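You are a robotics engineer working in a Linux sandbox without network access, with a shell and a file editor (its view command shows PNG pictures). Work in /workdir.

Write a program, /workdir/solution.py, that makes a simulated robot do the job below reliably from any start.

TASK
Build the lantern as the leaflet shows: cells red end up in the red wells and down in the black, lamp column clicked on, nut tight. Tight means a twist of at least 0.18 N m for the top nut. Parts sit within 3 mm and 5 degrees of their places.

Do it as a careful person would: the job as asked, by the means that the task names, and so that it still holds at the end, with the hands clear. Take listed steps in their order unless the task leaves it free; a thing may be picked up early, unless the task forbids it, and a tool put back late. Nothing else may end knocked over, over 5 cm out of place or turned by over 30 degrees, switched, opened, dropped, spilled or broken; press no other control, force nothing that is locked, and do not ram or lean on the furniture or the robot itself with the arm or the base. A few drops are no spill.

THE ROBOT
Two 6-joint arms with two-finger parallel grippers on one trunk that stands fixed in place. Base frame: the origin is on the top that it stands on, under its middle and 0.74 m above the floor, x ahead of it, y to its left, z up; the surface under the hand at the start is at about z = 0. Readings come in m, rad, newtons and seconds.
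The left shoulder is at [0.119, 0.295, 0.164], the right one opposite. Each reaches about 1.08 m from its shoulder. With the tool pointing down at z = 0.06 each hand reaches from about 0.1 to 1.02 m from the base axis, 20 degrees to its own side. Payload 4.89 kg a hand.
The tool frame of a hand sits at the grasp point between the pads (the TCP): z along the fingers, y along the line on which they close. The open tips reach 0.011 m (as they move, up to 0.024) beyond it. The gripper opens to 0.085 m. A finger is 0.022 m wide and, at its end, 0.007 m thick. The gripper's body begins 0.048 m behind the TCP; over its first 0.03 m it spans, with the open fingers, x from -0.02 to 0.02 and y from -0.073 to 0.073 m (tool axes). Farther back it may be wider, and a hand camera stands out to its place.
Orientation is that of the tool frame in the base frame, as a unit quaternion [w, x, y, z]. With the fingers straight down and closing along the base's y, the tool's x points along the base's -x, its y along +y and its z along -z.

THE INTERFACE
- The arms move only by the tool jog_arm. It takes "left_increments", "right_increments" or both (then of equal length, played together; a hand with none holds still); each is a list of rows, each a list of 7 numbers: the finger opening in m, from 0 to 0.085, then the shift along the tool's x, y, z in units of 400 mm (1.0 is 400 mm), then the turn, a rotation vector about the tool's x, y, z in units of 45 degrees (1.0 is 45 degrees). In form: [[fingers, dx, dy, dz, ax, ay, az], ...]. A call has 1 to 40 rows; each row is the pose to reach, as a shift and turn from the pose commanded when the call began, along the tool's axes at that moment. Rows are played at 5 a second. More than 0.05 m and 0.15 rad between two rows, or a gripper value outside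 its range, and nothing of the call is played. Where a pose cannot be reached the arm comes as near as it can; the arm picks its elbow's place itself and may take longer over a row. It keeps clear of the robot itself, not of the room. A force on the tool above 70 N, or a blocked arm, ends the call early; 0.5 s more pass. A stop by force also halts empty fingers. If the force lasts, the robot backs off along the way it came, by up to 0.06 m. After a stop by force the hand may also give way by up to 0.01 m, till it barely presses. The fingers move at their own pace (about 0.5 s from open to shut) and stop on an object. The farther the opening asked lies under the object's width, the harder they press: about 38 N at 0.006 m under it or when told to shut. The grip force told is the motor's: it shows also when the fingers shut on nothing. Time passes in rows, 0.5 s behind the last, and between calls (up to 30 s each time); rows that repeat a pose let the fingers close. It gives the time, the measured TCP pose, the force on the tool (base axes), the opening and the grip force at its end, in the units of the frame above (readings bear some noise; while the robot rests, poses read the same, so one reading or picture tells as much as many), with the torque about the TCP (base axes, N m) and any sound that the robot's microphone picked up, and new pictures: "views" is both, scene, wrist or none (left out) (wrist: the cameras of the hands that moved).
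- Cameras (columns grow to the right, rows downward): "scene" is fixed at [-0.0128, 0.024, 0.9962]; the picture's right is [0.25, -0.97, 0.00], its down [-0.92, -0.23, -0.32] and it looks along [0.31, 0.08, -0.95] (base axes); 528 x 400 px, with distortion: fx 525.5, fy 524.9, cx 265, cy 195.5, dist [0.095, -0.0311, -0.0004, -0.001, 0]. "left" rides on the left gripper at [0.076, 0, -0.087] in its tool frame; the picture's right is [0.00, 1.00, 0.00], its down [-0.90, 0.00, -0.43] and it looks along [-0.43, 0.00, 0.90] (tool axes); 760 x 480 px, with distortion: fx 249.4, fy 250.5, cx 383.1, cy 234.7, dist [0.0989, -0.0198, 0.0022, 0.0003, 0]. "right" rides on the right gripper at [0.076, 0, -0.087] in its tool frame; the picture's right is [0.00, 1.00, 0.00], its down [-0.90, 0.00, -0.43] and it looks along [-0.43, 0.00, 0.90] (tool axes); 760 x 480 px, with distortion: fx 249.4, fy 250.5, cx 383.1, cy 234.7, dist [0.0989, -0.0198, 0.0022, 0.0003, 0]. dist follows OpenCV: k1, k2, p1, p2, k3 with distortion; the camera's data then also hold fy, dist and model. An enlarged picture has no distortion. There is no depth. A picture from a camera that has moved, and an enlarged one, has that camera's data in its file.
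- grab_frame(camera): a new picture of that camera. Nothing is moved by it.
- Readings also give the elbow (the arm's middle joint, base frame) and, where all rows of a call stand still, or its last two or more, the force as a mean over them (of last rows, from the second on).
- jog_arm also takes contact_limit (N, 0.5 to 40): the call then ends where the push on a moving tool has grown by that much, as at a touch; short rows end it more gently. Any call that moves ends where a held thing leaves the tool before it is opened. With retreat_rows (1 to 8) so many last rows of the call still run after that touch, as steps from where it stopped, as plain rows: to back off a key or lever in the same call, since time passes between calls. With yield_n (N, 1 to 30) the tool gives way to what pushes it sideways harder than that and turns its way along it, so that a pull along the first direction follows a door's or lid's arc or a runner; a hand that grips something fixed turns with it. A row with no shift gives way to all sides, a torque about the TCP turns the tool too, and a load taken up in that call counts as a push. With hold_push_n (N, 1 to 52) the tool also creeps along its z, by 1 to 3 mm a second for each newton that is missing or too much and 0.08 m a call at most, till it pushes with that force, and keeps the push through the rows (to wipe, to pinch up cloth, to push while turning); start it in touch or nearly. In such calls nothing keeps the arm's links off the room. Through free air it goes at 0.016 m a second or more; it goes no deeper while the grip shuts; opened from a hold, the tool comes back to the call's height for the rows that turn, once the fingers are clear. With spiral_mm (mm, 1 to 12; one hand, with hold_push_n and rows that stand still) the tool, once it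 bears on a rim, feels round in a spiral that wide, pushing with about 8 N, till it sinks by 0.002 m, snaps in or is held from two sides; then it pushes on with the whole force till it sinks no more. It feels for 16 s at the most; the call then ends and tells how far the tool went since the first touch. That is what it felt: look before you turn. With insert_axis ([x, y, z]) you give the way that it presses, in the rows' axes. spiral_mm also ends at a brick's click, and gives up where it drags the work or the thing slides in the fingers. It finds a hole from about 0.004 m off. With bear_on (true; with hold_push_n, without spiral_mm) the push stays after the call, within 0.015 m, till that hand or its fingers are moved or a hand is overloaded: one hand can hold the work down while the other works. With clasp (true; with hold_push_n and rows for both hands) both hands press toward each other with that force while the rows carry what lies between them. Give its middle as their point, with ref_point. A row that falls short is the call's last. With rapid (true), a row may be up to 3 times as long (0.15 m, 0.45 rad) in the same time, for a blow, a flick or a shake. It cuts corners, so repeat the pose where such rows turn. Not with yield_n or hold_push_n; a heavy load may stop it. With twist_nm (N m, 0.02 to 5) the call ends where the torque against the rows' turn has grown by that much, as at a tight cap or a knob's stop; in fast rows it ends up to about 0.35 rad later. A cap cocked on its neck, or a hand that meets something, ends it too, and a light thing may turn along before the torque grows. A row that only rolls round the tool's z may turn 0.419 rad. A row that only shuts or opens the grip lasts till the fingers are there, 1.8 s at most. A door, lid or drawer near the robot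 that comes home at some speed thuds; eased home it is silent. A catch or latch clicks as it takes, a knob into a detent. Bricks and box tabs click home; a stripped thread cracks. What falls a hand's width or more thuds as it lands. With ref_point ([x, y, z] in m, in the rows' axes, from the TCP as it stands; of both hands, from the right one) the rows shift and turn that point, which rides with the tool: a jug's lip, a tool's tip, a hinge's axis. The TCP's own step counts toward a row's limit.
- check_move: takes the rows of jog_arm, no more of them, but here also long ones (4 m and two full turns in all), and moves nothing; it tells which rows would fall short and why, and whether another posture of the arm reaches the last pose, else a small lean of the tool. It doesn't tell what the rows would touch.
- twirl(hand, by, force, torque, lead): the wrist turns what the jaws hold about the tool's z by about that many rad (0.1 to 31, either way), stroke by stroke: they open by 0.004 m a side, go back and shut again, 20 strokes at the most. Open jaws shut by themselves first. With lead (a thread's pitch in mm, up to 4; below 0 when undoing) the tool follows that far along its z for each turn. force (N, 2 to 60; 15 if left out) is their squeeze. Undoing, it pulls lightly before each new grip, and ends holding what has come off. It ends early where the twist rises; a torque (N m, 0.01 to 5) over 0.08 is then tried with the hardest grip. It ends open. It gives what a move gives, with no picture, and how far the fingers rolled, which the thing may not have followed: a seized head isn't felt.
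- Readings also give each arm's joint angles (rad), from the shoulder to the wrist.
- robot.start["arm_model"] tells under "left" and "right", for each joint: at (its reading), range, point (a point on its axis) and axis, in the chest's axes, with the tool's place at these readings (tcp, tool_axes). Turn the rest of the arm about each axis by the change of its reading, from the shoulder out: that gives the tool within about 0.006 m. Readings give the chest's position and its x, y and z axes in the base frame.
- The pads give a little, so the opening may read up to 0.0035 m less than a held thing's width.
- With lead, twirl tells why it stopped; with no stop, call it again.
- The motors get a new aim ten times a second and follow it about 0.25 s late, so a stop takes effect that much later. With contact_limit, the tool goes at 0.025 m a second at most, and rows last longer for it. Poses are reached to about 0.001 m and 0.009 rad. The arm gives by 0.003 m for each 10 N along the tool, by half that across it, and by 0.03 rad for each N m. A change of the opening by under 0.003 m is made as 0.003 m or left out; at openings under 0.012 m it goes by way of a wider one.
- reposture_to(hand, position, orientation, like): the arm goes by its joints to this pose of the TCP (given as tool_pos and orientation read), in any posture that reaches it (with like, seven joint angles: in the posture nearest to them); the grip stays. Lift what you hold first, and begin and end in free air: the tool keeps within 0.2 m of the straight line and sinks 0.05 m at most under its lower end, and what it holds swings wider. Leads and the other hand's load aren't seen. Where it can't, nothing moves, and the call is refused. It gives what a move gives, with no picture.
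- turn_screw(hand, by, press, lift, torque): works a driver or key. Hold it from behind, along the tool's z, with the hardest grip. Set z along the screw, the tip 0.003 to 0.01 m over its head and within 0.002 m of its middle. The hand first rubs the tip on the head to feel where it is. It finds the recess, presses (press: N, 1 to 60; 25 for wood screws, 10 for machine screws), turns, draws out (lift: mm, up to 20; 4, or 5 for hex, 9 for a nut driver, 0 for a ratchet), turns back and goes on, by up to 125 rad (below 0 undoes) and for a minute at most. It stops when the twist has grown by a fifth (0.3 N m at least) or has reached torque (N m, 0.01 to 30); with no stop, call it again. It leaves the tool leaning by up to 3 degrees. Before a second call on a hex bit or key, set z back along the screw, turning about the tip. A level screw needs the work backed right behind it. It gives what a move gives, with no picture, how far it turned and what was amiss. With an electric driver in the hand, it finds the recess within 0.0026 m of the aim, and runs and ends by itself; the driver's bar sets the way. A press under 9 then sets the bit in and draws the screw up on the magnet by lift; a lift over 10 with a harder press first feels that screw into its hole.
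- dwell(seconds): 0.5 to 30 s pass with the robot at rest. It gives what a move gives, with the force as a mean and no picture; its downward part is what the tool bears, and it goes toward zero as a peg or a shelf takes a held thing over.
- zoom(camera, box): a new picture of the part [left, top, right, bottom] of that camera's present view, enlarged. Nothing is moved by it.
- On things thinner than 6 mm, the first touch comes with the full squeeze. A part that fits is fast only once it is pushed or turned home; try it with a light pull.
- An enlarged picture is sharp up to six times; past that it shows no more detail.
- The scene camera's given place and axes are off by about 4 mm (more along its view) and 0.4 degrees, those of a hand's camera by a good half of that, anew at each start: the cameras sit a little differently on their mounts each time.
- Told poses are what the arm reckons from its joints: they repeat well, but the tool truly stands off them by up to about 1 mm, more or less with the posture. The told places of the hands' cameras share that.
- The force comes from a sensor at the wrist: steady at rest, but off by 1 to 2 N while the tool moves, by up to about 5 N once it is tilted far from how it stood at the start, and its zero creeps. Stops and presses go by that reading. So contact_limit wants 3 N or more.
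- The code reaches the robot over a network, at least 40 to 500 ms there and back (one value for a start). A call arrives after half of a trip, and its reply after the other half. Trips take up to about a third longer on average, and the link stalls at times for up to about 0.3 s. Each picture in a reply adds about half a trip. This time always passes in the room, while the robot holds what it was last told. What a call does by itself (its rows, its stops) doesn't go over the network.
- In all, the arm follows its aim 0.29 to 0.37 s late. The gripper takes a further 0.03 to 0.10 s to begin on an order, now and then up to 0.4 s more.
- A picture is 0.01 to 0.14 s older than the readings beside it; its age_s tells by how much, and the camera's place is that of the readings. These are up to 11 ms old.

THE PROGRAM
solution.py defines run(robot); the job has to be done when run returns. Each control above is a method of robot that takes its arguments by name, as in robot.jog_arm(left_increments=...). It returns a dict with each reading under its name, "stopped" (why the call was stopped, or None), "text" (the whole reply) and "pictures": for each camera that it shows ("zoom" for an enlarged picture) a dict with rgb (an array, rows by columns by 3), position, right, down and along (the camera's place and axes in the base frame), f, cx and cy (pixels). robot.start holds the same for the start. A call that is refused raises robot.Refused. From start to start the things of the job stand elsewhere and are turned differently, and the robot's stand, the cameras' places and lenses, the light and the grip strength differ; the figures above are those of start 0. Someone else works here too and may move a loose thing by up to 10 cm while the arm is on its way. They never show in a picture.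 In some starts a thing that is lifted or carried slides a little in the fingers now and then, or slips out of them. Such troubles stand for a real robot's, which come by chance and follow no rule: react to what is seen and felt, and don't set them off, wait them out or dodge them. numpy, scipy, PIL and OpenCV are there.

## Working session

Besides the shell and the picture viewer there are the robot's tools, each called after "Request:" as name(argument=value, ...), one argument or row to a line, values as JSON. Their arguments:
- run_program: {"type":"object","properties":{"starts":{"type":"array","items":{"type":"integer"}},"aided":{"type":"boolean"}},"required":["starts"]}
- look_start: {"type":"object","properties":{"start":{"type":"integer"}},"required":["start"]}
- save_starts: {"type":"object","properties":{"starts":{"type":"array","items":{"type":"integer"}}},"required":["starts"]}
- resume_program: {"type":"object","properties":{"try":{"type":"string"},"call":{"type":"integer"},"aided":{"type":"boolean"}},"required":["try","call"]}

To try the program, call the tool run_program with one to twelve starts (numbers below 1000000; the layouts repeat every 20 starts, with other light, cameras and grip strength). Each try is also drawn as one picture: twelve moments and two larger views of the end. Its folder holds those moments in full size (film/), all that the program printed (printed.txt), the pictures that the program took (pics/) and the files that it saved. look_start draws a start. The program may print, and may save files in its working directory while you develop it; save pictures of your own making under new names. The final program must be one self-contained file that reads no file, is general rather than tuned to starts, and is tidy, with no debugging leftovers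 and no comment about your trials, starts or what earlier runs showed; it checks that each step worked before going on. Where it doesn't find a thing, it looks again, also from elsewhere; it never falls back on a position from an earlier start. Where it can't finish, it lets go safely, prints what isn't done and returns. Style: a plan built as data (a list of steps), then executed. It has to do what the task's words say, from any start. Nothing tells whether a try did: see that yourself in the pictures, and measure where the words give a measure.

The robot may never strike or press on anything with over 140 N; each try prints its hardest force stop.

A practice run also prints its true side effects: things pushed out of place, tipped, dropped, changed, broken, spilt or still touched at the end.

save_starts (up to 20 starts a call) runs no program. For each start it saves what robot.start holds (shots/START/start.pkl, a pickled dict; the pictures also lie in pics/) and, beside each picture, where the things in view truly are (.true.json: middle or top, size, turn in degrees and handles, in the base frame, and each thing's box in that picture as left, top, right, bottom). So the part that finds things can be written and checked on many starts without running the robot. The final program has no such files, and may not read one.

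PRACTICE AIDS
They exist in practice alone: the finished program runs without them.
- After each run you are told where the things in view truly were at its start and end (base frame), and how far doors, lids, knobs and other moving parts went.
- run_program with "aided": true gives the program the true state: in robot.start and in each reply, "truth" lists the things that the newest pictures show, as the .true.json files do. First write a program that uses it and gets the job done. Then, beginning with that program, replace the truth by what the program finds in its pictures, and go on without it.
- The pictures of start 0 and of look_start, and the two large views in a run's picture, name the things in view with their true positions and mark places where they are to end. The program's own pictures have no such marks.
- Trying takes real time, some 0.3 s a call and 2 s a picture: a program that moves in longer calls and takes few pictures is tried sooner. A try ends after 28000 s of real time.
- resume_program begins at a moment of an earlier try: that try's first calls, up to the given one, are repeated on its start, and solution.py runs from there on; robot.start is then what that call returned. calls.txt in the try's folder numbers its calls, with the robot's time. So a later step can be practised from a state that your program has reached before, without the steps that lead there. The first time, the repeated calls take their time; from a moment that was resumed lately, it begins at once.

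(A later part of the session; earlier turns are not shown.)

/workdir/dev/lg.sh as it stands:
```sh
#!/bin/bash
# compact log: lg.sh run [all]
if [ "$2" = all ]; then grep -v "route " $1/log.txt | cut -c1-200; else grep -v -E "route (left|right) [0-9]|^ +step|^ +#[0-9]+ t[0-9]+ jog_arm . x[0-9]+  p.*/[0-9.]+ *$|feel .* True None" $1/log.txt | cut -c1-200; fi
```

```bash
cd /workdir && cat src/60_skills.py dev/p1.py dev/tail.py build.sh
```

```text
# ---------------------------------------------------------------- handling the parts

FINGER_PLAY = 0.005
SQUEEZE = 0.008
HOVER = 0.045
SPINS = np.arange(-180, 180, 15)


def best(options, merits):
    """The option with the highest merit, and that merit."""
    return options[int(np.argmax(merits))], float(np.max(merits))


def grip_merits(bench, arm, thing, spins):
    """How well the arm can take a standing part with its camera facing each of these bearings."""
    part = thing.part
    grips = [upright(*thing.pose.p) @ part.grasp(spin).inverse() for spin in spins]
    room = bench.room(arm, [thing], other_parked=True)
    return arm.merit([(grip, grip.shifted(HOVER * UP)) for grip in grips], room, part.width + 2 * FINGER_PLAY)


def seat_place(bench, well):
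    """Where a part goes: into the well at this bearing from the base's first red one, or (None) onto the rod."""
    return bench.base.pose.p if well is None else bench.base.pose.to_base(WELL_CIRCLE / 1000 * heading(well))


def hover_height(part):
    return CELL.seat + CELL.height + 0.018 if part.name == CELL.name else ROD_TOP + 0.018


def seat_facing(bench, arm, part, well, near=None):
    """The bearing that suits the arm best for putting the part in its place, and its merit."""
    x, y, _ = seat_place(bench, well)
    spins = SPINS
    if well is not None:
        spins = np.degrees(np.arctan2(bench.base.pose.p[1] - y, bench.base.pose.p[0] - x)) + np.arange(-40, 41, 8)
    options = [[upright(x, y, z) @ part.grasp(spin).inverse() for z in (part.seat, hover_height(part))] for spin in spins]
    room = bench.room(arm, other_parked=True)
    if well is None:
        room.posts = room.posts[norm(room.posts[:, :2] - [x, y], axis=1) > 0.01].tolist() + [(x, y, 0.056, 0.03)]
    merits = arm.merit(options, room, part.width + 0.007)
    if near is not None:
        merits *= 1 + 0.1 * np.cos(np.radians(spins - near))
    return best(spins, merits)


def pick(bench, arm, thing, facing):
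    """Takes a standing part, the camera facing about this way if there is room for that."""
    part = thing.part
    spin, merit = best(SPINS, grip_merits(bench, arm, thing, SPINS) * (1 + 0.1 * np.cos(np.radians(SPINS - facing))))
    if merit <= 0:
        raise NoWay(f"the {arm.name} hand has no room round the {part.name}")
    thing.pose = upright(*thing.pose.p, np.radians(spin))

    def grip():
        return upright(*thing.pose.p, np.radians(spin)) @ part.grasp(0).inverse()

    bench.other(arm).park()
    arm.set_fingers(part.width + 2 * FINGER_PLAY)
    arm.travel(grip().shifted(HOVER * UP))
    bench.check_place(arm, thing, 0.015)
    arm.line(grip().shifted((part.height - part.grip + 0.018) * UP))
    if not arm.feel(grip()):
        raise Trouble(f"the fingers met something beside the {part.name}")
    bench.check_place(arm, thing, 0.004)
    arm.settle(grip(), 0.001)
    close_on(arm, thing)
    arm.line(arm.pose.shifted(0.02 * UP), stride=0.007)


def close_on(arm, thing):
    """Shuts the fingers on a thing that stands between them."""
    arm.set_fingers(thing.part.width - SQUEEZE)
    if abs(arm.gap - thing.part.width + 0.001) > 0.003:
        raise Trouble(f"the fingers did not close on the {thing.part.name}")
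    arm.load, arm.grasp = thing, arm.pose.inverse() @ thing.pose
    arm.grasp.p[1] = 0


def let_go(arm, play=0.0035):
    thing, arm.load = arm.load, None
    arm.set_fingers(thing.part.width + 2 * play)


def end_for_end(thing):
    """The pose of a thing as seen from its other end."""
    return thing.pose @ Pose(thing.part.height * UP, turn(np.pi * Y))


def meeting(bench, giver, taker):
    """Poses low over the bench in which the two hands can hold the giver's load by its two ends."""
    thing, part = giver.load, giver.load.part
    other_end = Pose(part.height * UP, turn(np.pi * Y))
    room = replace(bench.room(giver), balls=MAST)

    def hold(arm, grasp, pose):
        """The best grip on a part with this axis, the same grip drawn back, and their merit."""
        grips = [pose @ upright(0, 0, 0, spin) @ grasp.inverse() for spin in np.radians(SPINS[::2])]
        options = [(grip, grip.shifted(HOVER * pose.axis)) for grip in grips]
        return best(options, arm.merit(options, room, part.width + 0.02) * [0.9 + 0.1 * grip.R[2, 0] for grip in grips])

    chance, found = np.random.default_rng(0), []
    for height in np.arange(0.08, 0.4, 0.025):
        for _ in range(40):
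            middle = vec(*np.clip(thing.pose.p[:2] + chance.uniform(-0.15, 0.15, 2), [0.2, -0.3], [0.45, 0.3]), height)
            axis = unit(-giver.kinematics.side * Y + chance.uniform(-1, 1, 3) * [1, 0, 0.6])
            pose = Pose(middle - part.height / 2 * axis, turn_between(UP, axis))
            (give, first), (take, second) = hold(giver, giver.grasp, pose), hold(taker, part.grasp(0), pose @ other_end)
            if first * second > 0:
                bodies = [np.array([arm.body(q) for q in arm.solve(poses)]) for arm, poses in ((giver, give), (taker, take[::-1]))]
                merit = first * second * np.clip(ball_gaps(*bodies).min() / 0.01 - 1, 0, 1)
                if merit > 0:
                    found.append((merit - 2 * height, merit, give[0], take[0]))
        if any(merit > 0.7 for _, merit, *_ in found):
            break
    if not found:
        raise NoWay("the hands find no place to meet")
    return max(found, key=lambda item: item[0])[2:]


def turn_over(bench, giver, taker):
    """Passes a cell end to end from one hand to the other."""
    thing = giver.load
    give, take = meeting(bench, giver, taker)
    giver.travel(give)
    away = -thing.pose.axis
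    taker.set_fingers(thing.part.width + 0.02)
    taker.travel(take.shifted(HOVER * away))
    bench.check_load(giver)
    turned = end_for_end(thing)
    facing = turned.R.T @ np.cross(take.R[:, 1], turned.axis)
    turned = turned @ upright(0, 0, 0, np.arctan2(facing[1], facing[0]))
    take = turned @ thing.part.grasp(0).inverse()
    taker.line(take.shifted(0.02 * away))
    if not taker.feel(take):
        raise Trouble("the hands met each other")
    taker.settle(take, 0.001)
    thing.part, thing.pose = TURNED_CELL if thing.part is CELL else CELL, turned
    giver.load = None
    close_on(taker, thing)
    giver.set_fingers(thing.part.width + 0.02)
    giver.line(giver.pose.shifted(-HOVER * away))
    giver.park()


def press(arm, force):
    """Pushes straight down until the force is reached, allowing for the way the arm gives."""
    way = -UP - arm.pose.axis * arm.pose.axis[2]
    return not arm.feel(arm.pose.shifted((0.00015 * force + 0.004) * way), force)


def set_in(bench, arm, well, facing):
    """Lowers the load into a well or over the rod until it rests."""
    thing, part = arm.load, arm.load.part

    def at(height):
        return arm.holding(upright(*seat_place(bench, well)[:2], height, np.radians(facing)))

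    arm.travel(at(hover_height(part)))
    bench.check_base(arm)
    bench.check_load(arm)
    arm.line(at(hover_height(part)))
    arm.line(at(part.entry + 0.008))
    bench.check_load(arm)
    arm.settle(at(part.entry + 0.003))
    arm.feel(at(part.seat - 0.004))


def drive_home(arm):
    part = arm.load.part
    for force in (8, 15, 25, 35):
        if force > part.push:
            break
        for _ in range(8):
            if press(arm, force):
                break


def back_off(arm):
    arm.line(arm.pose.shifted(max(0.05, ROD_TOP + 0.05 - arm.pose.p[2]) * UP))


def fit_part(bench, part, well=None):
    turned = part is TURNED_CELL
    options = []
    for arm in bench.arms:
        facing, merit = seat_facing(bench, arm, part, well)
        picker = bench.other(arm) if turned else arm
        for thing in bench.loose(part):
            if thing.pose:
                mine, others = (grip_merits(bench, hand, thing, SPINS).max() for hand in (picker, bench.other(picker)))
                options.append((merit * mine * (1.2 - 0.2 * others), arm, picker, thing, facing))
    merit, arm, picker, thing, facing = max(options, key=lambda option: option[0], default=(0,) * 5)
    if merit <= 0:
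        raise Trouble(f"no {part.name} is in sight and in reach")
    pick(bench, picker, thing, 90 * picker.kinematics.side if turned else facing)
    if turned:
        turn_over(bench, picker, arm)
    set_in(bench, arm, well, facing)
    drive_home(arm)
    let_go(arm)
    thing.fitted = True
    back_off(arm)


def get_ready(bench):
    for arm in bench.arms:
        arm.line(arm.pose.shifted((0.38 - arm.pose.p[2]) * UP), stride=0.04)
    bench.park()
    bench.find_leaflet()
    bench.survey()
    for arm in bench.arms:
        bench.calibrate(arm)
        arm.park()
def run(robot):
    bench = Bench(robot)
    get_ready(bench)
    for part, well in [(CELL, 0), (CELL, 180), (TURNED_CELL, 90), (TURNED_CELL, 270), (COVER, None), (COLUMN, None), (REFLECTOR, None), (GLOBE, None), (HOOD, None), (NUT, None)]:
        fit_part(bench, part, well)


# ================= dev logging
import builtins, time, pickle, traceback, functools
np.set_printoptions(precision=2, suppress=True, linewidth=220)
_LOG = open('log.txt', 'w')
def log(*a): builtins.print(*a, file=_LOG, flush=True)
_S = dict(n=0, depth=0, t=0, views=[])
def _ps(p): return 'None' if p is None else f"{p.p*1000} tilt{np.degrees(np.arctan2(p.axis[:2], abs(p.axis[2])))}{'v' if p.axis[2]<0 else ''}"
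class Spy:
    def __init__(s, r): s.r = r; s.start = r.start; s.Refused = r.Refused
    def __getattr__(s, name):
        def call(**k):
            _S['n'] += 1
            rep = getattr(s.r, name)(**k)
            if name not in ('zoom', 'grab_frame'):
                _S['t'] = rep.get('t', 0)
                for h in ('left', 'right'):
                    if h + '_increments' in k or k.get('hand') == h or name == 'dwell':
                        o = {a: b for a, b in k.items() if 'increments' not in a}
                        extra = {a: b for a, b in rep.items() if not a.startswith(('left', 'right', 'chest')) and a not in ('t', 'text', 'pictures', 'truth', 'stopped')}
                        log(f"      #{_S['n']} t{_S['t']:.0f} {name} {h[0]} x{len(k.get(h+'_increments', []))} {o or ''} p{np.array(rep[h+'_tool_pos'])*1000} F{np.array(rep[h+'_contact_force'])} T{np.array(rep[h+'_torque'])*100} gap{rep[h+'_finger_gap']*1000:.1f}/{rep[h+'_grasp_force']} {(rep['stopped'] or '').replace('the force on the tool changed by as much as was asked','touch').split('; the commanded pose')[0]} {extra or ''}")
                if name != 'jog_arm' or 'hold_push_n' in k: log('        TEXT', [l for l in rep.get('text', '').split('\n') if not l.startswith(('left_', 'right_', 'chest', 't:'))])
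            else:
                _S['pic'] = rep['pictures'].get('zoom'); _S['picn'] = _S['n']; _S['truth'] = rep.get('truth')
            return rep
        return call
def _trace(owner, name, show=None):
    f = getattr(owner, name) if isinstance(owner, type) else globals()[name]
    @functools.wraps(f)
    def g(*a, **k):
        d = [getattr(x, 'name', None) or (x.part.name if isinstance(x, Thing) else round(x, 3) if isinstance(x, (int, float)) else '') for x in a]
        t = time.process_time()
        if not show: log('  ' * _S['depth'] + name, *[x for x in d if x != ''])
        _S['depth'] += 1
        try: r = f(*a, **k)
        except Trouble as e: log('  ' * _S['depth'] + '!!', name, e); raise
        finally: _S['depth'] -= 1
        if show: log('  ' * _S['depth'] + name, *[x for x in d if x != ''], show(a, r), f'cpu{time.process_time()-t:.1f}')
        return r
    if isinstance(owner, type): setattr(owner, name, g)
    else: globals()[name] = g
_fit = View.fit
def _fit2(self, edges, pose, slack, expected=None):
    r = _fit(self, edges, pose, slack, expected); _S['fit'] = r
    if _S.get('keep'): _S['views'].append(dict(n=_S['picn'], tag=_S['keep'], edges=repr(edges), start=(pose.p, pose.R), expected=expected and (expected.p, expected.R), pose=(r.pose.p, r.pose.R), share=r.share, slack=slack,
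        camera=(self.camera.p, self.camera.R), f=self.f, centre=self.centre, screens=self.screens, solids=[(s.part.name, s.pose.p, s.pose.R) for s in self.solids], truth=_S.get('truth')))
    _S['share'] = max(_S.get('share', 0), r.share)
    return r
View.fit = _fit2
def _keeping(name):
    f = getattr(Bench, name)
    def g(*a, **k):
        _S['keep'] = name; _S['share'] = 0
        try: return f(*a, **k)
        except Trouble: log(f"   pic#{_S['picn']} share {_S['share']:.2f}"); raise
        finally: _S['keep'] = None
    setattr(Bench, name, g)
for _n in dir(Bench):
    if _n.startswith('check_'): _keeping(_n)
_sh = lambda: f"pic#{_S['picn']} share {_S['share']:.2f}"
_trace(Bench, 'check_place', lambda a, r: f"{_sh()} {_ps(a[2].pose)}")
_trace(Bench, 'check_base', lambda a, r: f"{_sh()} {_ps(a[0].base.pose)} yaw {np.degrees(rotvec_of(a[0].base.pose.R)[2]):.1f}")
def _off(arm):
    d = arm.load.part.grasp(0).inverse() @ arm.grasp
    return f"off{(d.to_base(arm.load.part.grip*UP)-arm.load.part.grip*UP)*1000} rot{np.degrees(rotvec_of(d.R))}"
_trace(Bench, 'check_load', lambda a, r: f"{_sh()} {_off(a[1])}")
_trace(Bench, 'calibrate', lambda a, r: f"{a[1].mount[:3]*1000} level {a[1].level*1000:.2f} {_ps(a[0].base.pose)}")
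_trace(Bench, 'survey', lambda a, r: ' | '.join(f"{t.part.name} {t.pose and (t.pose.p*1000).round()}{'' if not t.pose or t.pose.axis[2]>0.98 else t.pose.axis}" for t in [a[0].base] + a[0].loose()))
_trace(Bench, 'find_leaflet', lambda a, r: _ps(a[0].leaflet))
_trace(None, 'meeting', lambda a, r: f"{r[0].p*1000}{r[0].axis} {r[1].p*1000}{r[1].axis}")
for _n in ('fit_part', 'pick', 'turn_over', 'set_in', 'let_go'): _trace(None, _n)
_trace(Arm, 'feel', lambda a, r: f"{r} {a[0].load and _ps(a[0].load.pose)}")
_trace(Arm, 'route', lambda a, r: f"{len(r)} legs")
_jog = Arm.jog
def _jog2(self, poses, **k):
    p0 = self.pose.p; r = _jog(self, poses, **k)
    if norm(poses[-1].p - p0) > 0: log(f"         step{(poses[-1].p-p0)*1000} err{(self.pose.p-poses[-1].p)*1000} aerr{np.degrees(rotvec_of(self.pose.R@poses[-1].R.T))}")
    return r
Arm.jog = _jog2
_run = run
def run(robot):
    try: _run(Spy(robot))
    except Exception: log(traceback.format_exc()); builtins.print('CRASH', traceback.format_exc()[-300:])
    finally: pickle.dump(_S['views'], open('views.pkl', 'wb'))
#!/bin/bash
# build.sh final | dev [extra files]
cd /workdir
if [ "$1" = final ]; then cat src/*.py > solution.py; else shift; cat src/*.py "$@" dev/tail.py > solution.py; fi
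python3 -m py_compile solution.py && wc -l solution.py
```

```bash
cd /workdir && dev/lg.sh runs/013_start0 | head -170; ls runs/013_start0; cat runs/013_start0/printed.txt | head -30
```

```text
find_leaflet [488. 116.   0.] tilt[0. 0.] cpu2.4
survey base [253.  64.  -0.] | cover [ 231. -100.    6.] | hood [ 356. -138.    6.] | globe [ 238. -215.    6.] | cell [205. 269.   6.] | cell [265. 269.   6.] | cell [265. 329.   6.] | cell [205. 329
calibrate left [1.47 1.66 2.08] level -0.04 [258.6   70.36   0.  ] tilt[0. 0.] cpu0.9
calibrate right [ 0.95  1.2  -0.46] level -1.33 [258.83  71.85   0.  ] tilt[0. 0.] cpu1.0
fit_part cell 0
  pick right cell -173.792
    check_place right cell 0.015 pic#42 share 0.94 [209.48 335.26   5.48] tilt[-0. -0.] cpu0.1
      #44 t93 jog_arm r x7 {'contact_limit': 4.0} p[216.6 336.9  63.4] F[ 0.4 -0.7 -1.1] T[ 9. 11. -3.] gap36.5/0.0  
    check_place right cell 0.004 pic#45 share 0.85 [209.2  335.15   5.69] tilt[-0. -0.] cpu0.1
  set_in right 0 -173.792
    check_base right pic#51 share 0.80 [258.32  71.26  -0.05] tilt[-0.01 -0.  ] yaw 38.3 cpu0.1
    check_load right pic#52 share 0.81 off[-0.    0.78 -0.48] rot[ 0.08 -0.21 -0.03] cpu0.3
    check_load right pic#55 share 0.82 off[-0.11  0.32 -0.01] rot[ 0.73 -0.17 -0.03] cpu0.4
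      #57 t108 jog_arm r x10 {'contact_limit': 4.0} p[288.3  90.1  89.4] F[ 0.5 -0.1 -4.7] T[ 8.  6. -2.] gap25.5/36.9 stopped in row 4 (right hand): touch {'stopped in row 4 (right hand)': "the force
    feel right False [280.96  88.76  31.45] tilt[-0.02  0.41] cpu0.0
      #58 t109 jog_arm r x3 {'contact_limit': 8} p[288.3  89.8  87.7] F[ 1.5  0.3 -4. ] T[10. 14. -3.] gap25.5/36.9 stopped in row 3 (right hand): touch {'stopped in row 3 (right hand)': "the force on
  feel right 8 False [281.31  88.84  29.7 ] tilt[-0.36  0.03] cpu0.0
      #59 t111 jog_arm r x3 {'contact_limit': 15} p[287.4  89.7  84. ] F[ 0.8 -0.3 -5.2] T[12.  1. -2.] gap25.5/36.7 stopped in row 3 (right hand): touch {'stopped in row 3 (right hand)': "the force o
  feel right 15 False [280.64  88.76  25.97] tilt[-0.59  0.01] cpu0.0
      #60 t112 jog_arm r x4 {'contact_limit': 25} p[287.1  90.4  77.9] F[ 5.2 -3.7 12.1] T[-5. 11.  1.] gap25.5/37.2  
  feel right 25 True [280.35  89.21  19.87] tilt[-0.6   0.26] cpu0.0
      #61 t114 jog_arm r x4 {'contact_limit': 25} p[286.2  90.3  69.2] F[ 7.4 -2.6 25.9] T[-4. 23. -8.] gap25.5/36.8  
  feel right 25 True [279.44  89.34  11.17] tilt[-0.59  0.04] cpu0.0
      #62 t115 jog_arm r x4 {'contact_limit': 25} p[285.2  90.6  61.5] F[ 8.3 -4.3 43.1] T[-29.   7.  -4.] gap25.5/36.8  
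  feel right 25 True [278.7   89.54   3.44] tilt[-0.84  0.14] cpu0.0
      #63 t117 jog_arm r x4 {'contact_limit': 25} p[285.1  90.7  61.4] F[ 0.  -0.2 -0.2] T[-7.  0. -1.] gap25.5/36.6 stopped in row 4 (right hand): the force on the tool passed its limit at 77 N (the 
  feel right 25 False [278.96  89.4    3.31] tilt[-1.19  0.39] cpu0.0
      #64 t119 jog_arm r x5 {'contact_limit': 35} p[285.1  90.7  61.5] F[ 0.1  0.  -0.6] T[-6.  6.  0.] gap25.5/36.8 stopped in row 5 (right hand): touch {'stops so far': '1, the hardest at 77 N', 'st
  feel right 35 False [278.97  89.41   3.41] tilt[-1.19  0.37] cpu0.0
  let_go right
      #65 t120 jog_arm r x2  p[285.   90.7  61.5] F[ 0.1 -0.9 -1.8] T[ 8. 16. -3.] gap33.1/0.1  {'stops so far': '1, the hardest at 77 N'}
      #66 t122 jog_arm r x9  p[285.5  90.1 230.1] F[ 0.8 -0.8 -1.8] T[11. 22. -8.] gap33.4/0.1  {'stops so far': '1, the hardest at 77 N'}
fit_part cell 180
  pick right cell 38.305
      #67 t124 jog_arm r x2  p[285.6  90.1 230.1] F[ 1.  -0.8 -2. ] T[11. 24. -8.] gap36.5/0.0  {'stops so far': '1, the hardest at 77 N'}
      #68 t130 jog_arm r x26  p[198.3 265.8 109. ] F[0.6 1.1 1.2] T[-14.  11.  -1.] gap36.5/0.1  {'stops so far': '1, the hardest at 77 N'}
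    check_place right cell 0.015 pic#69 share 0.99 [210.66 275.89   5.87] tilt[ 0. -0.] cpu0.1
      #70 t131 jog_arm r x2  p[203.2 271.8  89. ] F[0.5 1.2 1.2] T[-17.   8.  -2.] gap36.5/0.0  {'stops so far': '1, the hardest at 77 N'}
      #71 t133 jog_arm r x7 {'contact_limit': 4.0} p[204.6 272.4  64. ] F[0.9 1.5 1.3] T[-20.  17.  -3.] gap36.5/0.0  {'stops so far': '1, the hardest at 77 N'}
    check_place right cell 0.004 pic#72 share 0.94 [210.7  275.93   6.25] tilt[ 0. -0.] cpu0.1
      #73 t136 jog_arm r x2  p[204.7 272.3  64. ] F[1.  1.5 1.3] T[-20.  17.  -4.] gap25.5/36.8  {'stops so far': '1, the hardest at 77 N'}
      #74 t137 jog_arm r x3  p[204.7 272.   83.8] F[1.  1.3 0. ] T[-16.  15.  -3.] gap25.5/37.2  {'stops so far': '1, the hardest at 77 N'}
  set_in right 180 38.305
      #75 t142 jog_arm r x21  p[229.8  49.2 131.3] F[0.6 1.5 1. ] T[-23.  14.  -3.] gap25.5/37.2  {'stops so far': '1, the hardest at 77 N'}
    check_base right pic#76 share 0.79 [259.21  72.12   0.02] tilt[-0. -0.] yaw 38.4 cpu0.1
    check_load right pic#77 share 0.73 off[-0.76 -0.13  0.49] rot[ 0.27 -0.32  0.03] cpu0.3
      #78 t144 jog_arm r x1  p[230.8  49.3 131.3] F[0.8 1.5 0.9] T[-23.  17.  -2.] gap25.5/36.6  {'stops so far': '1, the hardest at 77 N'}
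      #79 t145 jog_arm r x2  p[230.6  50.4 101.6] F[1.1 1.5 0.6] T[-21.  20.   1.] gap25.5/37.2  {'stops so far': '1, the hardest at 77 N'}
    check_load right pic#80 share 0.69 off[-0.63 -0.15  0.31] rot[ 0.26 -0.29  0.03] cpu0.3
      #81 t146 jog_arm r x1  p[231.2  50.2  96.7] F[0.9 1.1 1. ] T[-18.  17.   2.] gap25.5/36.8  {'stops so far': '1, the hardest at 77 N'}
      #82 t147 jog_arm r x1  p[231.2  49.4  96.7] F[1.1 1.4 0.8] T[-20.  18.   1.] gap25.5/36.7  {'stops so far': '1, the hardest at 77 N'}
      #83 t148 jog_arm r x1  p[230.9  50.4  96.6] F[1.3 1.  1. ] T[-16.  25.   1.] gap25.5/37.5  {'stops so far': '1, the hardest at 77 N'}
      #84 t149 jog_arm r x1  p[230.9  50.3  96.4] F[1.4 1.2 0.8] T[-19.  23.   1.] gap25.5/36.9  {'stops so far': '1, the hardest at 77 N'}
      #85 t151 jog_arm r x10 {'contact_limit': 4.0} p[231.2  50.1  89.6] F[ 0.4  1.7 -1.1] T[-23.  17.  -2.] gap25.5/37.0 stopped in row 4 (right hand): touch {'stops so far': '1, the hardest at 77 N'
    feel right False [236.66  54.4   31.95] tilt[ 0.08 -0.22] cpu0.0
      #86 t152 jog_arm r x3 {'contact_limit': 8} p[231.5  50.1  87.6] F[ 0.8  1.8 -3.5] T[-24.   7.  -3.] gap25.5/36.5 stopped in row 3 (right hand): touch {'stops so far': '1, the hardest at 77 N', '
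  feel right 8 False [237.    54.31  29.95] tilt[ 0.05 -0.14] cpu0.0
      #87 t153 jog_arm r x3 {'contact_limit': 15} p[232.6  51.6  82.6] F[-2.3 -2.  12.7] T[-30.  22.  -1.] gap25.5/37.0  {'stops so far': '1, the hardest at 77 N'}
  feel right 15 True [238.13  56.05  24.97] tilt[ 0.01 -0.37] cpu0.0
      #88 t155 jog_arm r x3 {'contact_limit': 15} p[232.9  52.   76.3] F[0.8 0.6 1.2] T[-11.   9.   8.] gap25.5/36.8 stopped in row 3 (right hand): touch {'stops so far': '1, the hardest at 77 N', 'st
  feel right 15 False [238.6   56.39  18.68] tilt[-0.16 -0.3 ] cpu0.0
      #89 t156 jog_arm r x4 {'contact_limit': 25} p[232.9  52.   76. ] F[0.7 1.  1.4] T[-10.   4.   5.] gap25.5/36.4 stopped in row 4 (right hand): touch {'stops so far': '1, the hardest at 77 N', 'st
  feel right 25 False [238.56  56.5   18.39] tilt[-0.12 -0.41] cpu0.0
      #90 t158 jog_arm r x5 {'contact_limit': 35} p[233.5  52.2  69.3] F[-8.6 -9.4 26.2] T[-25.  23.   2.] gap25.5/37.0  {'stops so far': '1, the hardest at 77 N'}
  feel right 35 True [239.04  56.27  11.64] tilt[-0.01  0.01] cpu0.0
      #91 t160 jog_arm r x5 {'contact_limit': 35} p[235.5  53.9  61.7] F[-12.5 -14.7  49.7] T[-32.  56.  11.] gap25.5/37.2  {'stops so far': '1, the hardest at 77 N'}
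  feel right 35 True [240.85  58.15   4.04] tilt[ 0.17 -0.16] cpu0.0
      #92 t161 jog_arm r x5 {'contact_limit': 35} p[235.5  53.9  61.7] F[ 0.2 -0.7  4.6] T[-12.  24.   7.] gap25.5/36.7 stopped in row 4 (right hand): the force on the tool passed its limit at 83 N (t
  feel right 35 False [240.83  58.28   4.05] tilt[ 0.19 -0.28] cpu0.0
  let_go right
      #93 t162 jog_arm r x2  p[235.5  53.8  61.7] F[1.1 1.5 1.4] T[-21.  20.   2.] gap33.4/0.1  {'stops so far': '2, the hardest at 83 N'}
      #94 t165 jog_arm r x9  p[235.4  54.  229.3] F[1.1 1.7 0.5] T[-22.  16.  -2.] gap33.4/0.1  {'stops so far': '2, the hardest at 83 N'}
fit_part cell 90
  pick left cell -90.0
      #95 t168 jog_arm r x12  p[ 279.5 -197.2  624.6] F[ 0.3  0.3 -0.8] T[-2.  6. -1.] gap33.4/0.0  {'stops so far': '2, the hardest at 83 N'}
      #96 t170 jog_arm l x2  p[280.3 198.2 625. ] F[ 0.3 -1.6 -0.7] T[22.  2.  0.] gap36.1/0.0  {'stops so far': '2, the hardest at 83 N'}
      #97 t175 jog_arm l x19  p[268.8 262.  110.2] F[ 0.9 -1.2  0. ] T[14. 11.  3.] gap36.1/0.1  {'stops so far': '2, the hardest at 83 N'}
    check_place left cell 0.015 pic#98 share 0.93 [270.36 274.96   5.69] tilt[0. 0.] cpu0.1
      #99 t176 jog_arm l x2  p[273.9 268.4  89.9] F[ 1.2 -0.4  0.1] T[ 4. 14.  5.] gap36.1/0.0  {'stops so far': '2, the hardest at 83 N'}
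      #100 t178 jog_arm l x7 {'contact_limit': 4.0} p[274.5 268.4  65.3] F[ 0.9 -0.9  0.3] T[ 8. 11.  4.] gap36.1/0.0  {'stops so far': '2, the hardest at 83 N'}
    check_place left cell 0.004 pic#101 share 0.85 [270.26 275.45   5.92] tilt[0. 0.] cpu0.1
      #102 t180 jog_arm l x2  p[274.6 268.3  65.4] F[ 0.4 -0.9  0.5] T[9. 3. 2.] gap25.5/36.5  {'stops so far': '2, the hardest at 83 N'}
      #103 t181 jog_arm l x3  p[274.1 269.   84.6] F[ 0.7 -1.4 -1.1] T[19. 12.  0.] gap25.5/36.9  {'stops so far': '2, the hardest at 83 N'}
  turn_over left right
    meeting left right [321.31 328.06 139.59][-0.11 -0.91 -0.39] [329.   259.54 133.69][-0.12  0.94 -0.31] cpu0.5
      #104 t187 jog_arm l x23  p[321.4 328.1 139.6] F[-1.  -1.7 -1.6] T[ 4. -7. 19.] gap25.5/37.4  {'stops so far': '2, the hardest at 83 N'}
      #105 t189 jog_arm r x2  p[ 279.8 -197.2  624.4] F[ 0.3  0.4 -0.8] T[-5.  4.  0.] gap46.4/0.1  {'stops so far': '2, the hardest at 83 N'}
      #106 t193 jog_arm r x17  p[337.9 214.5 127. ] F[1.4 3.4 1.5] T[-30.   5.  30.] gap46.4/0.0  {'stops so far': '2, the hardest at 83 N'}
    check_load left pic#107 share 0.82 off[ 0.67 -1.38  0.19] rot[1.11 0.4  0.09] cpu0.3
      #108 t194 jog_arm r x2  p[335.  241.1 129.8] F[1.5 3.2 0.8] T[-20.   5.  30.] gap46.4/0.1  {'stops so far': '2, the hardest at 83 N'}
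      #109 t196 jog_arm r x6 {'contact_limit': 4.0} p[329.1 260.2 132.5] F[1.3 3.1 1.2] T[-24.   4.  28.] gap46.4/0.1  {'stops so far': '2, the hardest at 83 N'}
      #110 t198 jog_arm r x2  p[329.3 260.  132.5] F[1.6 2.9 1.5] T[-24.   6.  26.] gap25.5/36.8  {'stops so far': '2, the hardest at 83 N'}
      #111 t200 jog_arm l x2  p[321.7 328.3 139.2] F[-1.7 -2.  -0.7] T[  6. -12.  30.] gap46.4/0.1  {'stops so far': '2, the hardest at 83 N'}
      #112 t201 jog_arm l x3  p[311.5 371.7 144.6] F[-0.5 -2.3 -0.7] T[ 8. -6. 14.] gap46.4/0.1  {'stops so far': '2, the hardest at 83 N'}
      #113 t206 jog_arm l x22  p[280.2 195.7 624.8] F[ 1.2 -0.7 -0.4] T[10. 16.  1.] gap46.4/0.2  {'stops so far': '2, the hardest at 83 N'}
  set_in right 90 -51.58
      #114 t211 jog_arm r x20  p[236.  101.5 130.9] F[1.1 0.4 1. ] T[-1. 17. -6.] gap25.5/36.9  {'stops so far': '2, the hardest at 83 N'}
    check_base right pic#115 share 0.78 [258.5  71.2   0. ] tilt[-0.   -0.01] yaw 38.3 cpu0.1
    check_load right pic#116 share 0.84 off[-0.01  0.06 -1.22] rot[0.16 2.52 0.18] cpu0.2
      #117 t213 jog_arm r x1  p[235.4 100.6 133.3] F[0.4 0.1 1.3] T[ 5.  9. -2.] gap25.5/37.2  {'stops so far': '2, the hardest at 83 N'}
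      #118 t214 jog_arm r x2  p[235.3 100.7 102.2] F[ 0.8 -0.3  1. ] T[ 9. 11. -1.] gap25.5/37.2  {'stops so far': '2, the hardest at 83 N'}
    check_load right pic#119 share 0.82 off[ 0.23 -0.09 -1.29] rot[0.25 2.63 0.18] cpu0.3
      #120 t215 jog_arm r x1  p[235.2 100.5  97.7] F[0.4 0.1 1.1] T[ 4.  6. -1.] gap25.5/36.6  {'stops so far': '2, the hardest at 83 N'}
      #121 t216 jog_arm r x1  p[235.3 100.6  98.2] F[ 0.4 -0.2  1.2] T[ 9.  7. -1.] gap25.5/37.5  {'stops so far': '2, the hardest at 83 N'}
      #122 t218 jog_arm r x10 {'contact_limit': 4.0} p[235.5 100.9  89.7] F[1.2 0.7 1.1] T[7. 5. 2.] gap25.5/37.1 stopped in row 4 (right hand): touch {'stops so far': '2, the hardest at 83 N', 'stopp
    feel right False [240.78  93.9   30.88] tilt[-0.11  0.11] cpu0.0
      #123 t219 jog_arm r x3 {'contact_limit': 8} p[235.5 100.6  88.4] F[1.4 0.  1.5] T[ 8. 18. -5.] gap25.5/37.0 stopped in row 3 (right hand): touch {'stops so far': '2, the hardest at 83 N', 'stopp
  feel right 8 False [240.68  93.64  29.57] tilt[0.   0.09] cpu0.0
      #124 t221 jog_arm r x3 {'contact_limit': 15} p[235.8 100.5  85.8] F[0.9 0.5 1.2] T[19. 11.  2.] gap25.5/37.1 stopped in row 3 (right hand): touch {'stops so far': '2, the hardest at 83 N', 'stop
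  feel right 15 False [240.98  93.54  26.97] tilt[0.   0.09] cpu0.0
      #125 t222 jog_arm r x4 {'contact_limit': 25} p[236.4 100.3  79.5] F[-4.9  1.1 16. ] T[-1. 24. -5.] gap25.5/37.4  {'stops so far': '2, the hardest at 83 N'}
  feel right 25 True [241.51  93.53  20.64] tilt[ 0.07 -0.1 ] cpu0.0
      #126 t224 jog_arm r x4 {'contact_limit': 25} p[237.3  98.7  70.2] F[-8.   2.2 28.1] T[-3. 16.  6.] gap25.5/37.2  {'stops so far': '2, the hardest at 83 N'}
  feel right 25 True [242.62  91.8   11.38] tilt[-0.11  0.05] cpu0.0
      #127 t225 jog_arm r x4 {'contact_limit': 25} p[238.3  97.2  61.2] F[-11.9  -0.2  41.9] T[-2. 24.  2.] gap25.5/37.0  {'stops so far': '2, the hardest at 83 N'}
  feel right 25 True [243.72  90.51   2.36] tilt[-0.21 -0.15] cpu0.0
      #128 t227 jog_arm r x4 {'contact_limit': 25} p[238.3  97.1  61. ] F[ 0.  -1.5  3.3] T[16. 13. -1.] gap25.5/36.7 stopped in row 4 (right hand): the force on the tool passed its limit at 73 N (the
  feel right 25 False [243.65  90.85   2.11] tilt[-0.13 -0.56] cpu0.0
      #129 t229 jog_arm r x5 {'contact_limit': 35} p[238.3  97.1  61. ] F[ 0.3 -0.9  3. ] T[16. 10. -2.] gap25.5/37.3 stopped in row 5 (right hand): touch {'stops so far': '3, the hardest at 83 N', 's
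  feel right 35 False [243.67  90.85   2.11] tilt[-0.16 -0.57] cpu0.0
  let_go right
      #130 t231 jog_arm r x2  p[238.3  97.1  61. ] F[0.3 0.  1.3] T[8. 8. 1.] gap33.4/0.0  {'stops so far': '3, the hardest at 83 N'}
      #131 t233 jog_arm r x9  p[238.   97.5 230.2] F[ 0.5 -0.1  1.1] T[ 6.  8. -4.] gap33.4/0.1  {'stops so far': '3, the hardest at 83 N'}
fit_part cell 270
  pick left cell -90.0
      #132 t237 jog_arm r x13  p[ 279.5 -195.2  624.3] F[ 0.8 -0.5 -0.6] T[ 9. 10. -3.] gap33.4/0.0  {'stops so far': '3, the hardest at 83 N'}
      #133 t238 jog_arm l x2  p[280.2 195.7 624.8] F[ 1.2 -0.6 -0.3] T[ 9. 18.  2.] gap36.5/0.0  {'stops so far': '3, the hardest at 83 N'}
      #134 t244 jog_arm l x26  p[271.6 324.7 110.4] F[ 1.3 -0.8  0.8] T[ 7. 11.  3.] gap36.5/0.1  {'stops so far': '3, the hardest at 83 N'}
    check_place left cell 0.015 pic#135 share 0.91 [270.2  335.16   5.38] tilt[-0.  0.] cpu0.1
      #136 t246 jog_arm l x2  p[276.7 332.   89.1] F[ 1.2 -1.8  1.8] T[19.  6. -1.] gap36.5/0.0  {'stops so far': '3, the hardest at 83 N'}
      #137 t248 jog_arm l x7 {'contact_limit': 4.0} p[277.  331.2  64.8] F[ 0.8 -1.7  0.4] T[22.  8. -2.] gap36.5/0.0  {'stops so far': '3, the hardest at 83 N'}
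    check_place left cell 0.004 pic#138 share 0.84 [269.92 335.83   5.93] tilt[0. 0.] cpu0.1
      #139 t250 jog_arm l x2  p[277.  331.3  65. ] F[ 0.6 -1.8  0.4] T[25.  6. -3.] gap25.5/37.3  {'stops so far': '3, the hardest at 83 N'}
      #140 t251 jog_arm l x3  p[276.5 331.2  85.2] F[ 0.6 -0.4 -0.9] T[6. 9. 2.] gap25.5/36.9  {'stops so far': '3, the hardest at 83 N'}
  turn_over left right
    meeting left right [320.62 333.84 139.32][-0.11 -0.92 -0.38] [327.97 265.64 133.69][-0.12  0.94 -0.31] cpu0.5
      #141 t257 jog_arm l x20  p[321.  333.4 139.2] F[-1.5 -1.9 -0.9] T[ 12. -10.  25.] gap25.5/37.2  {'stops so far': '3, the hardest at 83 N'}
      #142 t258 jog_arm r x2  p[ 279.4 -195.5  624.6] F[ 0.9  0.1 -0.5] T[-1. 12. -1.] gap46.4/0.0  {'stops so far': '3, the hardest at 83 N'}
      #143 t262 jog_arm r x17  p[339.8 222.1 128.7] F[1.1 3.  1.6] T[-29.   3.  26.] gap46.4/0.1  {'stops so far': '3, the hardest at 83 N'}
    check_load left pic#144 share 0.78 off[ 0.96 -1.3   0.22] rot[ 0.53 -0.11 -0.07] cpu0.3
      #145 t264 jog_arm r x2  p[333.2 246.9 129. ] F[1.2 2.9 0.9] T[-19.   3.  25.] gap46.4/0.0  {'stops so far': '3, the hardest at 83 N'}
      #146 t266 jog_arm r x5 {'contact_limit': 4.0} p[328.6 265.  130.9] F[1.7 3.2 1.1] T[-24.   5.  34.] gap46.4/0.0  {'stops so far': '3, the hardest at 83 N'}
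      #147 t268 jog_arm r x2  p[328.7 264.9 131. ] F[1.7 2.3 1.2] T[-26.   5.  33.] gap25.8/37.1  {'stops so far': '3, the hardest at 83 N'}
      #148 t269 jog_arm l x2  p[321.1 333.7 138.9] F[-1.3 -1.6 -0.1] T[ 11. -10.  24.] gap46.4/0.0  {'stops so far': '3, the hardest at 83 N'}
      #149 t271 jog_arm l x3  p[311.3 377.4 143.6] F[-0.9 -1.7 -0.6] T[ 6. -9. 19.] gap46.4/0.0  {'stops so far': '3, the hardest at 83 N'}
      #150 t276 jog_arm l x22  p[281.5 197.1 626. ] F[ 0.  -0.3  0.6] T[ 5. -1.  2.] gap46.4/0.1  {'stops so far': '3, the hardest at 83 N'}
  set_in right 270 128.301
      #151 t284 jog_arm r x36  p[287.4  76.1 260.9] F[ 1.4  1.1 -1.4] T[-6. 20. 13.] gap25.8/36.8  {'stops so far': '3, the hardest at 83 N'}
      #152 t288 jog_arm r x15  p[280.6  42.9 132.7] F[ 1.2  0.7 -1.2] T[-3. 17.  9.] gap25.8/37.1  {'stops so far': '3, the hardest at 83 N'}
    check_base right pic#153 share 0.77 [258.39  72.1    0.02] tilt[-0.01 -0.  ] yaw 38.4 cpu0.0
    check_load right pic#154 share 0.77 off[-1.21  0.13 -2.56] rot[-0.05  1.27  0.11] cpu0.3
      #155 t290 jog_arm r x1  p[280.7  43.5 134.4] F[ 0.9  0.1 -2. ] T[ 7. 17.  6.] gap25.8/37.4  {'stops so far': '3, the hardest at 83 N'}
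      #156 t291 jog_arm r x2  p[281.1  44.1 104.1] F[ 0.6  0.1 -1.4] T[ 4. 11.  4.] gap25.8/37.0  {'stops so far': '3, the hardest at 83 N'}
    check_load right pic#157 share 0.69 off[-0.84 -0.05 -2.27] rot[-0.14  1.25  0.11] cpu0.3
      #158 t292 jog_arm r x1  p[281.5  43.5  98.9] F[ 0.8  0.3 -1.7] T[ 5. 15.  6.] gap25.8/37.2  {'stops so far': '3, the hardest at 83 N'}
      #159 t293 jog_arm r x1  p[280.   44.4  98.7] F[ 1.2  0.6 -1.6] T[-1. 18. 10.] gap25.8/36.6  {'stops so far': '3, the hardest at 83 N'}
      #160 t294 jog_arm r x1  p[281.1  43.5  99.7] F[ 0.7  0.2 -1.7] T[ 4. 14.  5.] gap25.8/37.2  {'stops so far': '3, the hardest at 83 N'}
      #161 t295 jog_arm r x10 {'contact_limit': 4.0} p[281.5  43.8  91.8] F[ 1.7  0.7 -2.5] T[ 8. 18. 10.] gap25.8/37.1 stopped in row 4 (right hand): touch {'stops so far': '3, the hardest at 83 N', 
    feel right False [276.98  49.27  31.75] tilt[0.12 0.15] cpu0.0
      #162 t297 jog_arm r x3 {'contact_limit': 8} p[281.   44.   90.9] F[ 1.8  2.5 -3.5] T[ 3.  9. 10.] gap25.8/37.0 stopped in row 3 (right hand): touch {'stops so far': '3, the hardest at 83 N', 'st
  feel right 8 False [276.7   49.64  30.85] tilt[-0.07  0.  ] cpu0.0
      #163 t298 jog_arm r x3 {'contact_limit': 15} p[281.   45.   88.9] F[ 1.9  1.5 -1. ] T[ 9. 26. 13.] gap25.8/37.0 stopped in row 3 (right hand): touch {'stops so far': '3, the hardest at 83 N', 's
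  feel right 15 False [276.53  50.58  28.86] tilt[0.08 0.05] cpu0.0
      #164 t300 jog_arm r x4 {'contact_limit': 25} p[279.8  46.7  84.5] F[-0.7 -2.3 22.4] T[-3. 36. 14.] gap25.8/37.3  {'stops so far': '3, the hardest at 83 N'}
  feel right 25 True [275.34  52.57  24.48] tilt[ 0.07 -0.22] cpu0.0
      #165 t301 jog_arm r x4 {'contact_limit': 25} p[278.   48.   71.7] F[-3.1 -5.4 27.5] T[-10.  38.  11.] gap25.8/37.6  {'stops so far': '3, the hardest at 83 N'}
  feel right 25 True [273.35  53.81  11.69] tilt[ 0.25 -0.16] cpu0.0
      #166 t303 jog_arm r x4 {'contact_limit': 25} p[276.8  48.9  61.9] F[ -1.1 -12.2  37.5] T[-22.  26.  11.] gap25.8/37.4  {'stops so far': '3, the hardest at 83 N'}
  feel right 25 True [272.6   54.47   1.84] tilt[-0.16  0.07] cpu0.0
      #167 t304 jog_arm r x4 {'contact_limit': 25} p[276.7  48.8  61.8] F[ 0.4  0.3 -0.4] T[ 9. 11.  5.] gap25.8/37.0 stopped in row 4 (right hand): the force on the tool passed its limit at 74 N (the
calls.txt
film
film.png
log.txt
pics
printed.txt
solution.py
views.pkl
CRASH ine 1236, in g
    try: r = f(*a, **k)
             ~^^^^^^^^^
  File "solution.py", line 1255, in g
    try: return f(*a, **k)
                ~^^^^^^^^^
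  File "solution.py", line 976, in check_base
    raise Trouble("the base is not where it was")
<run_path>.Trouble: the base is not where it was
```

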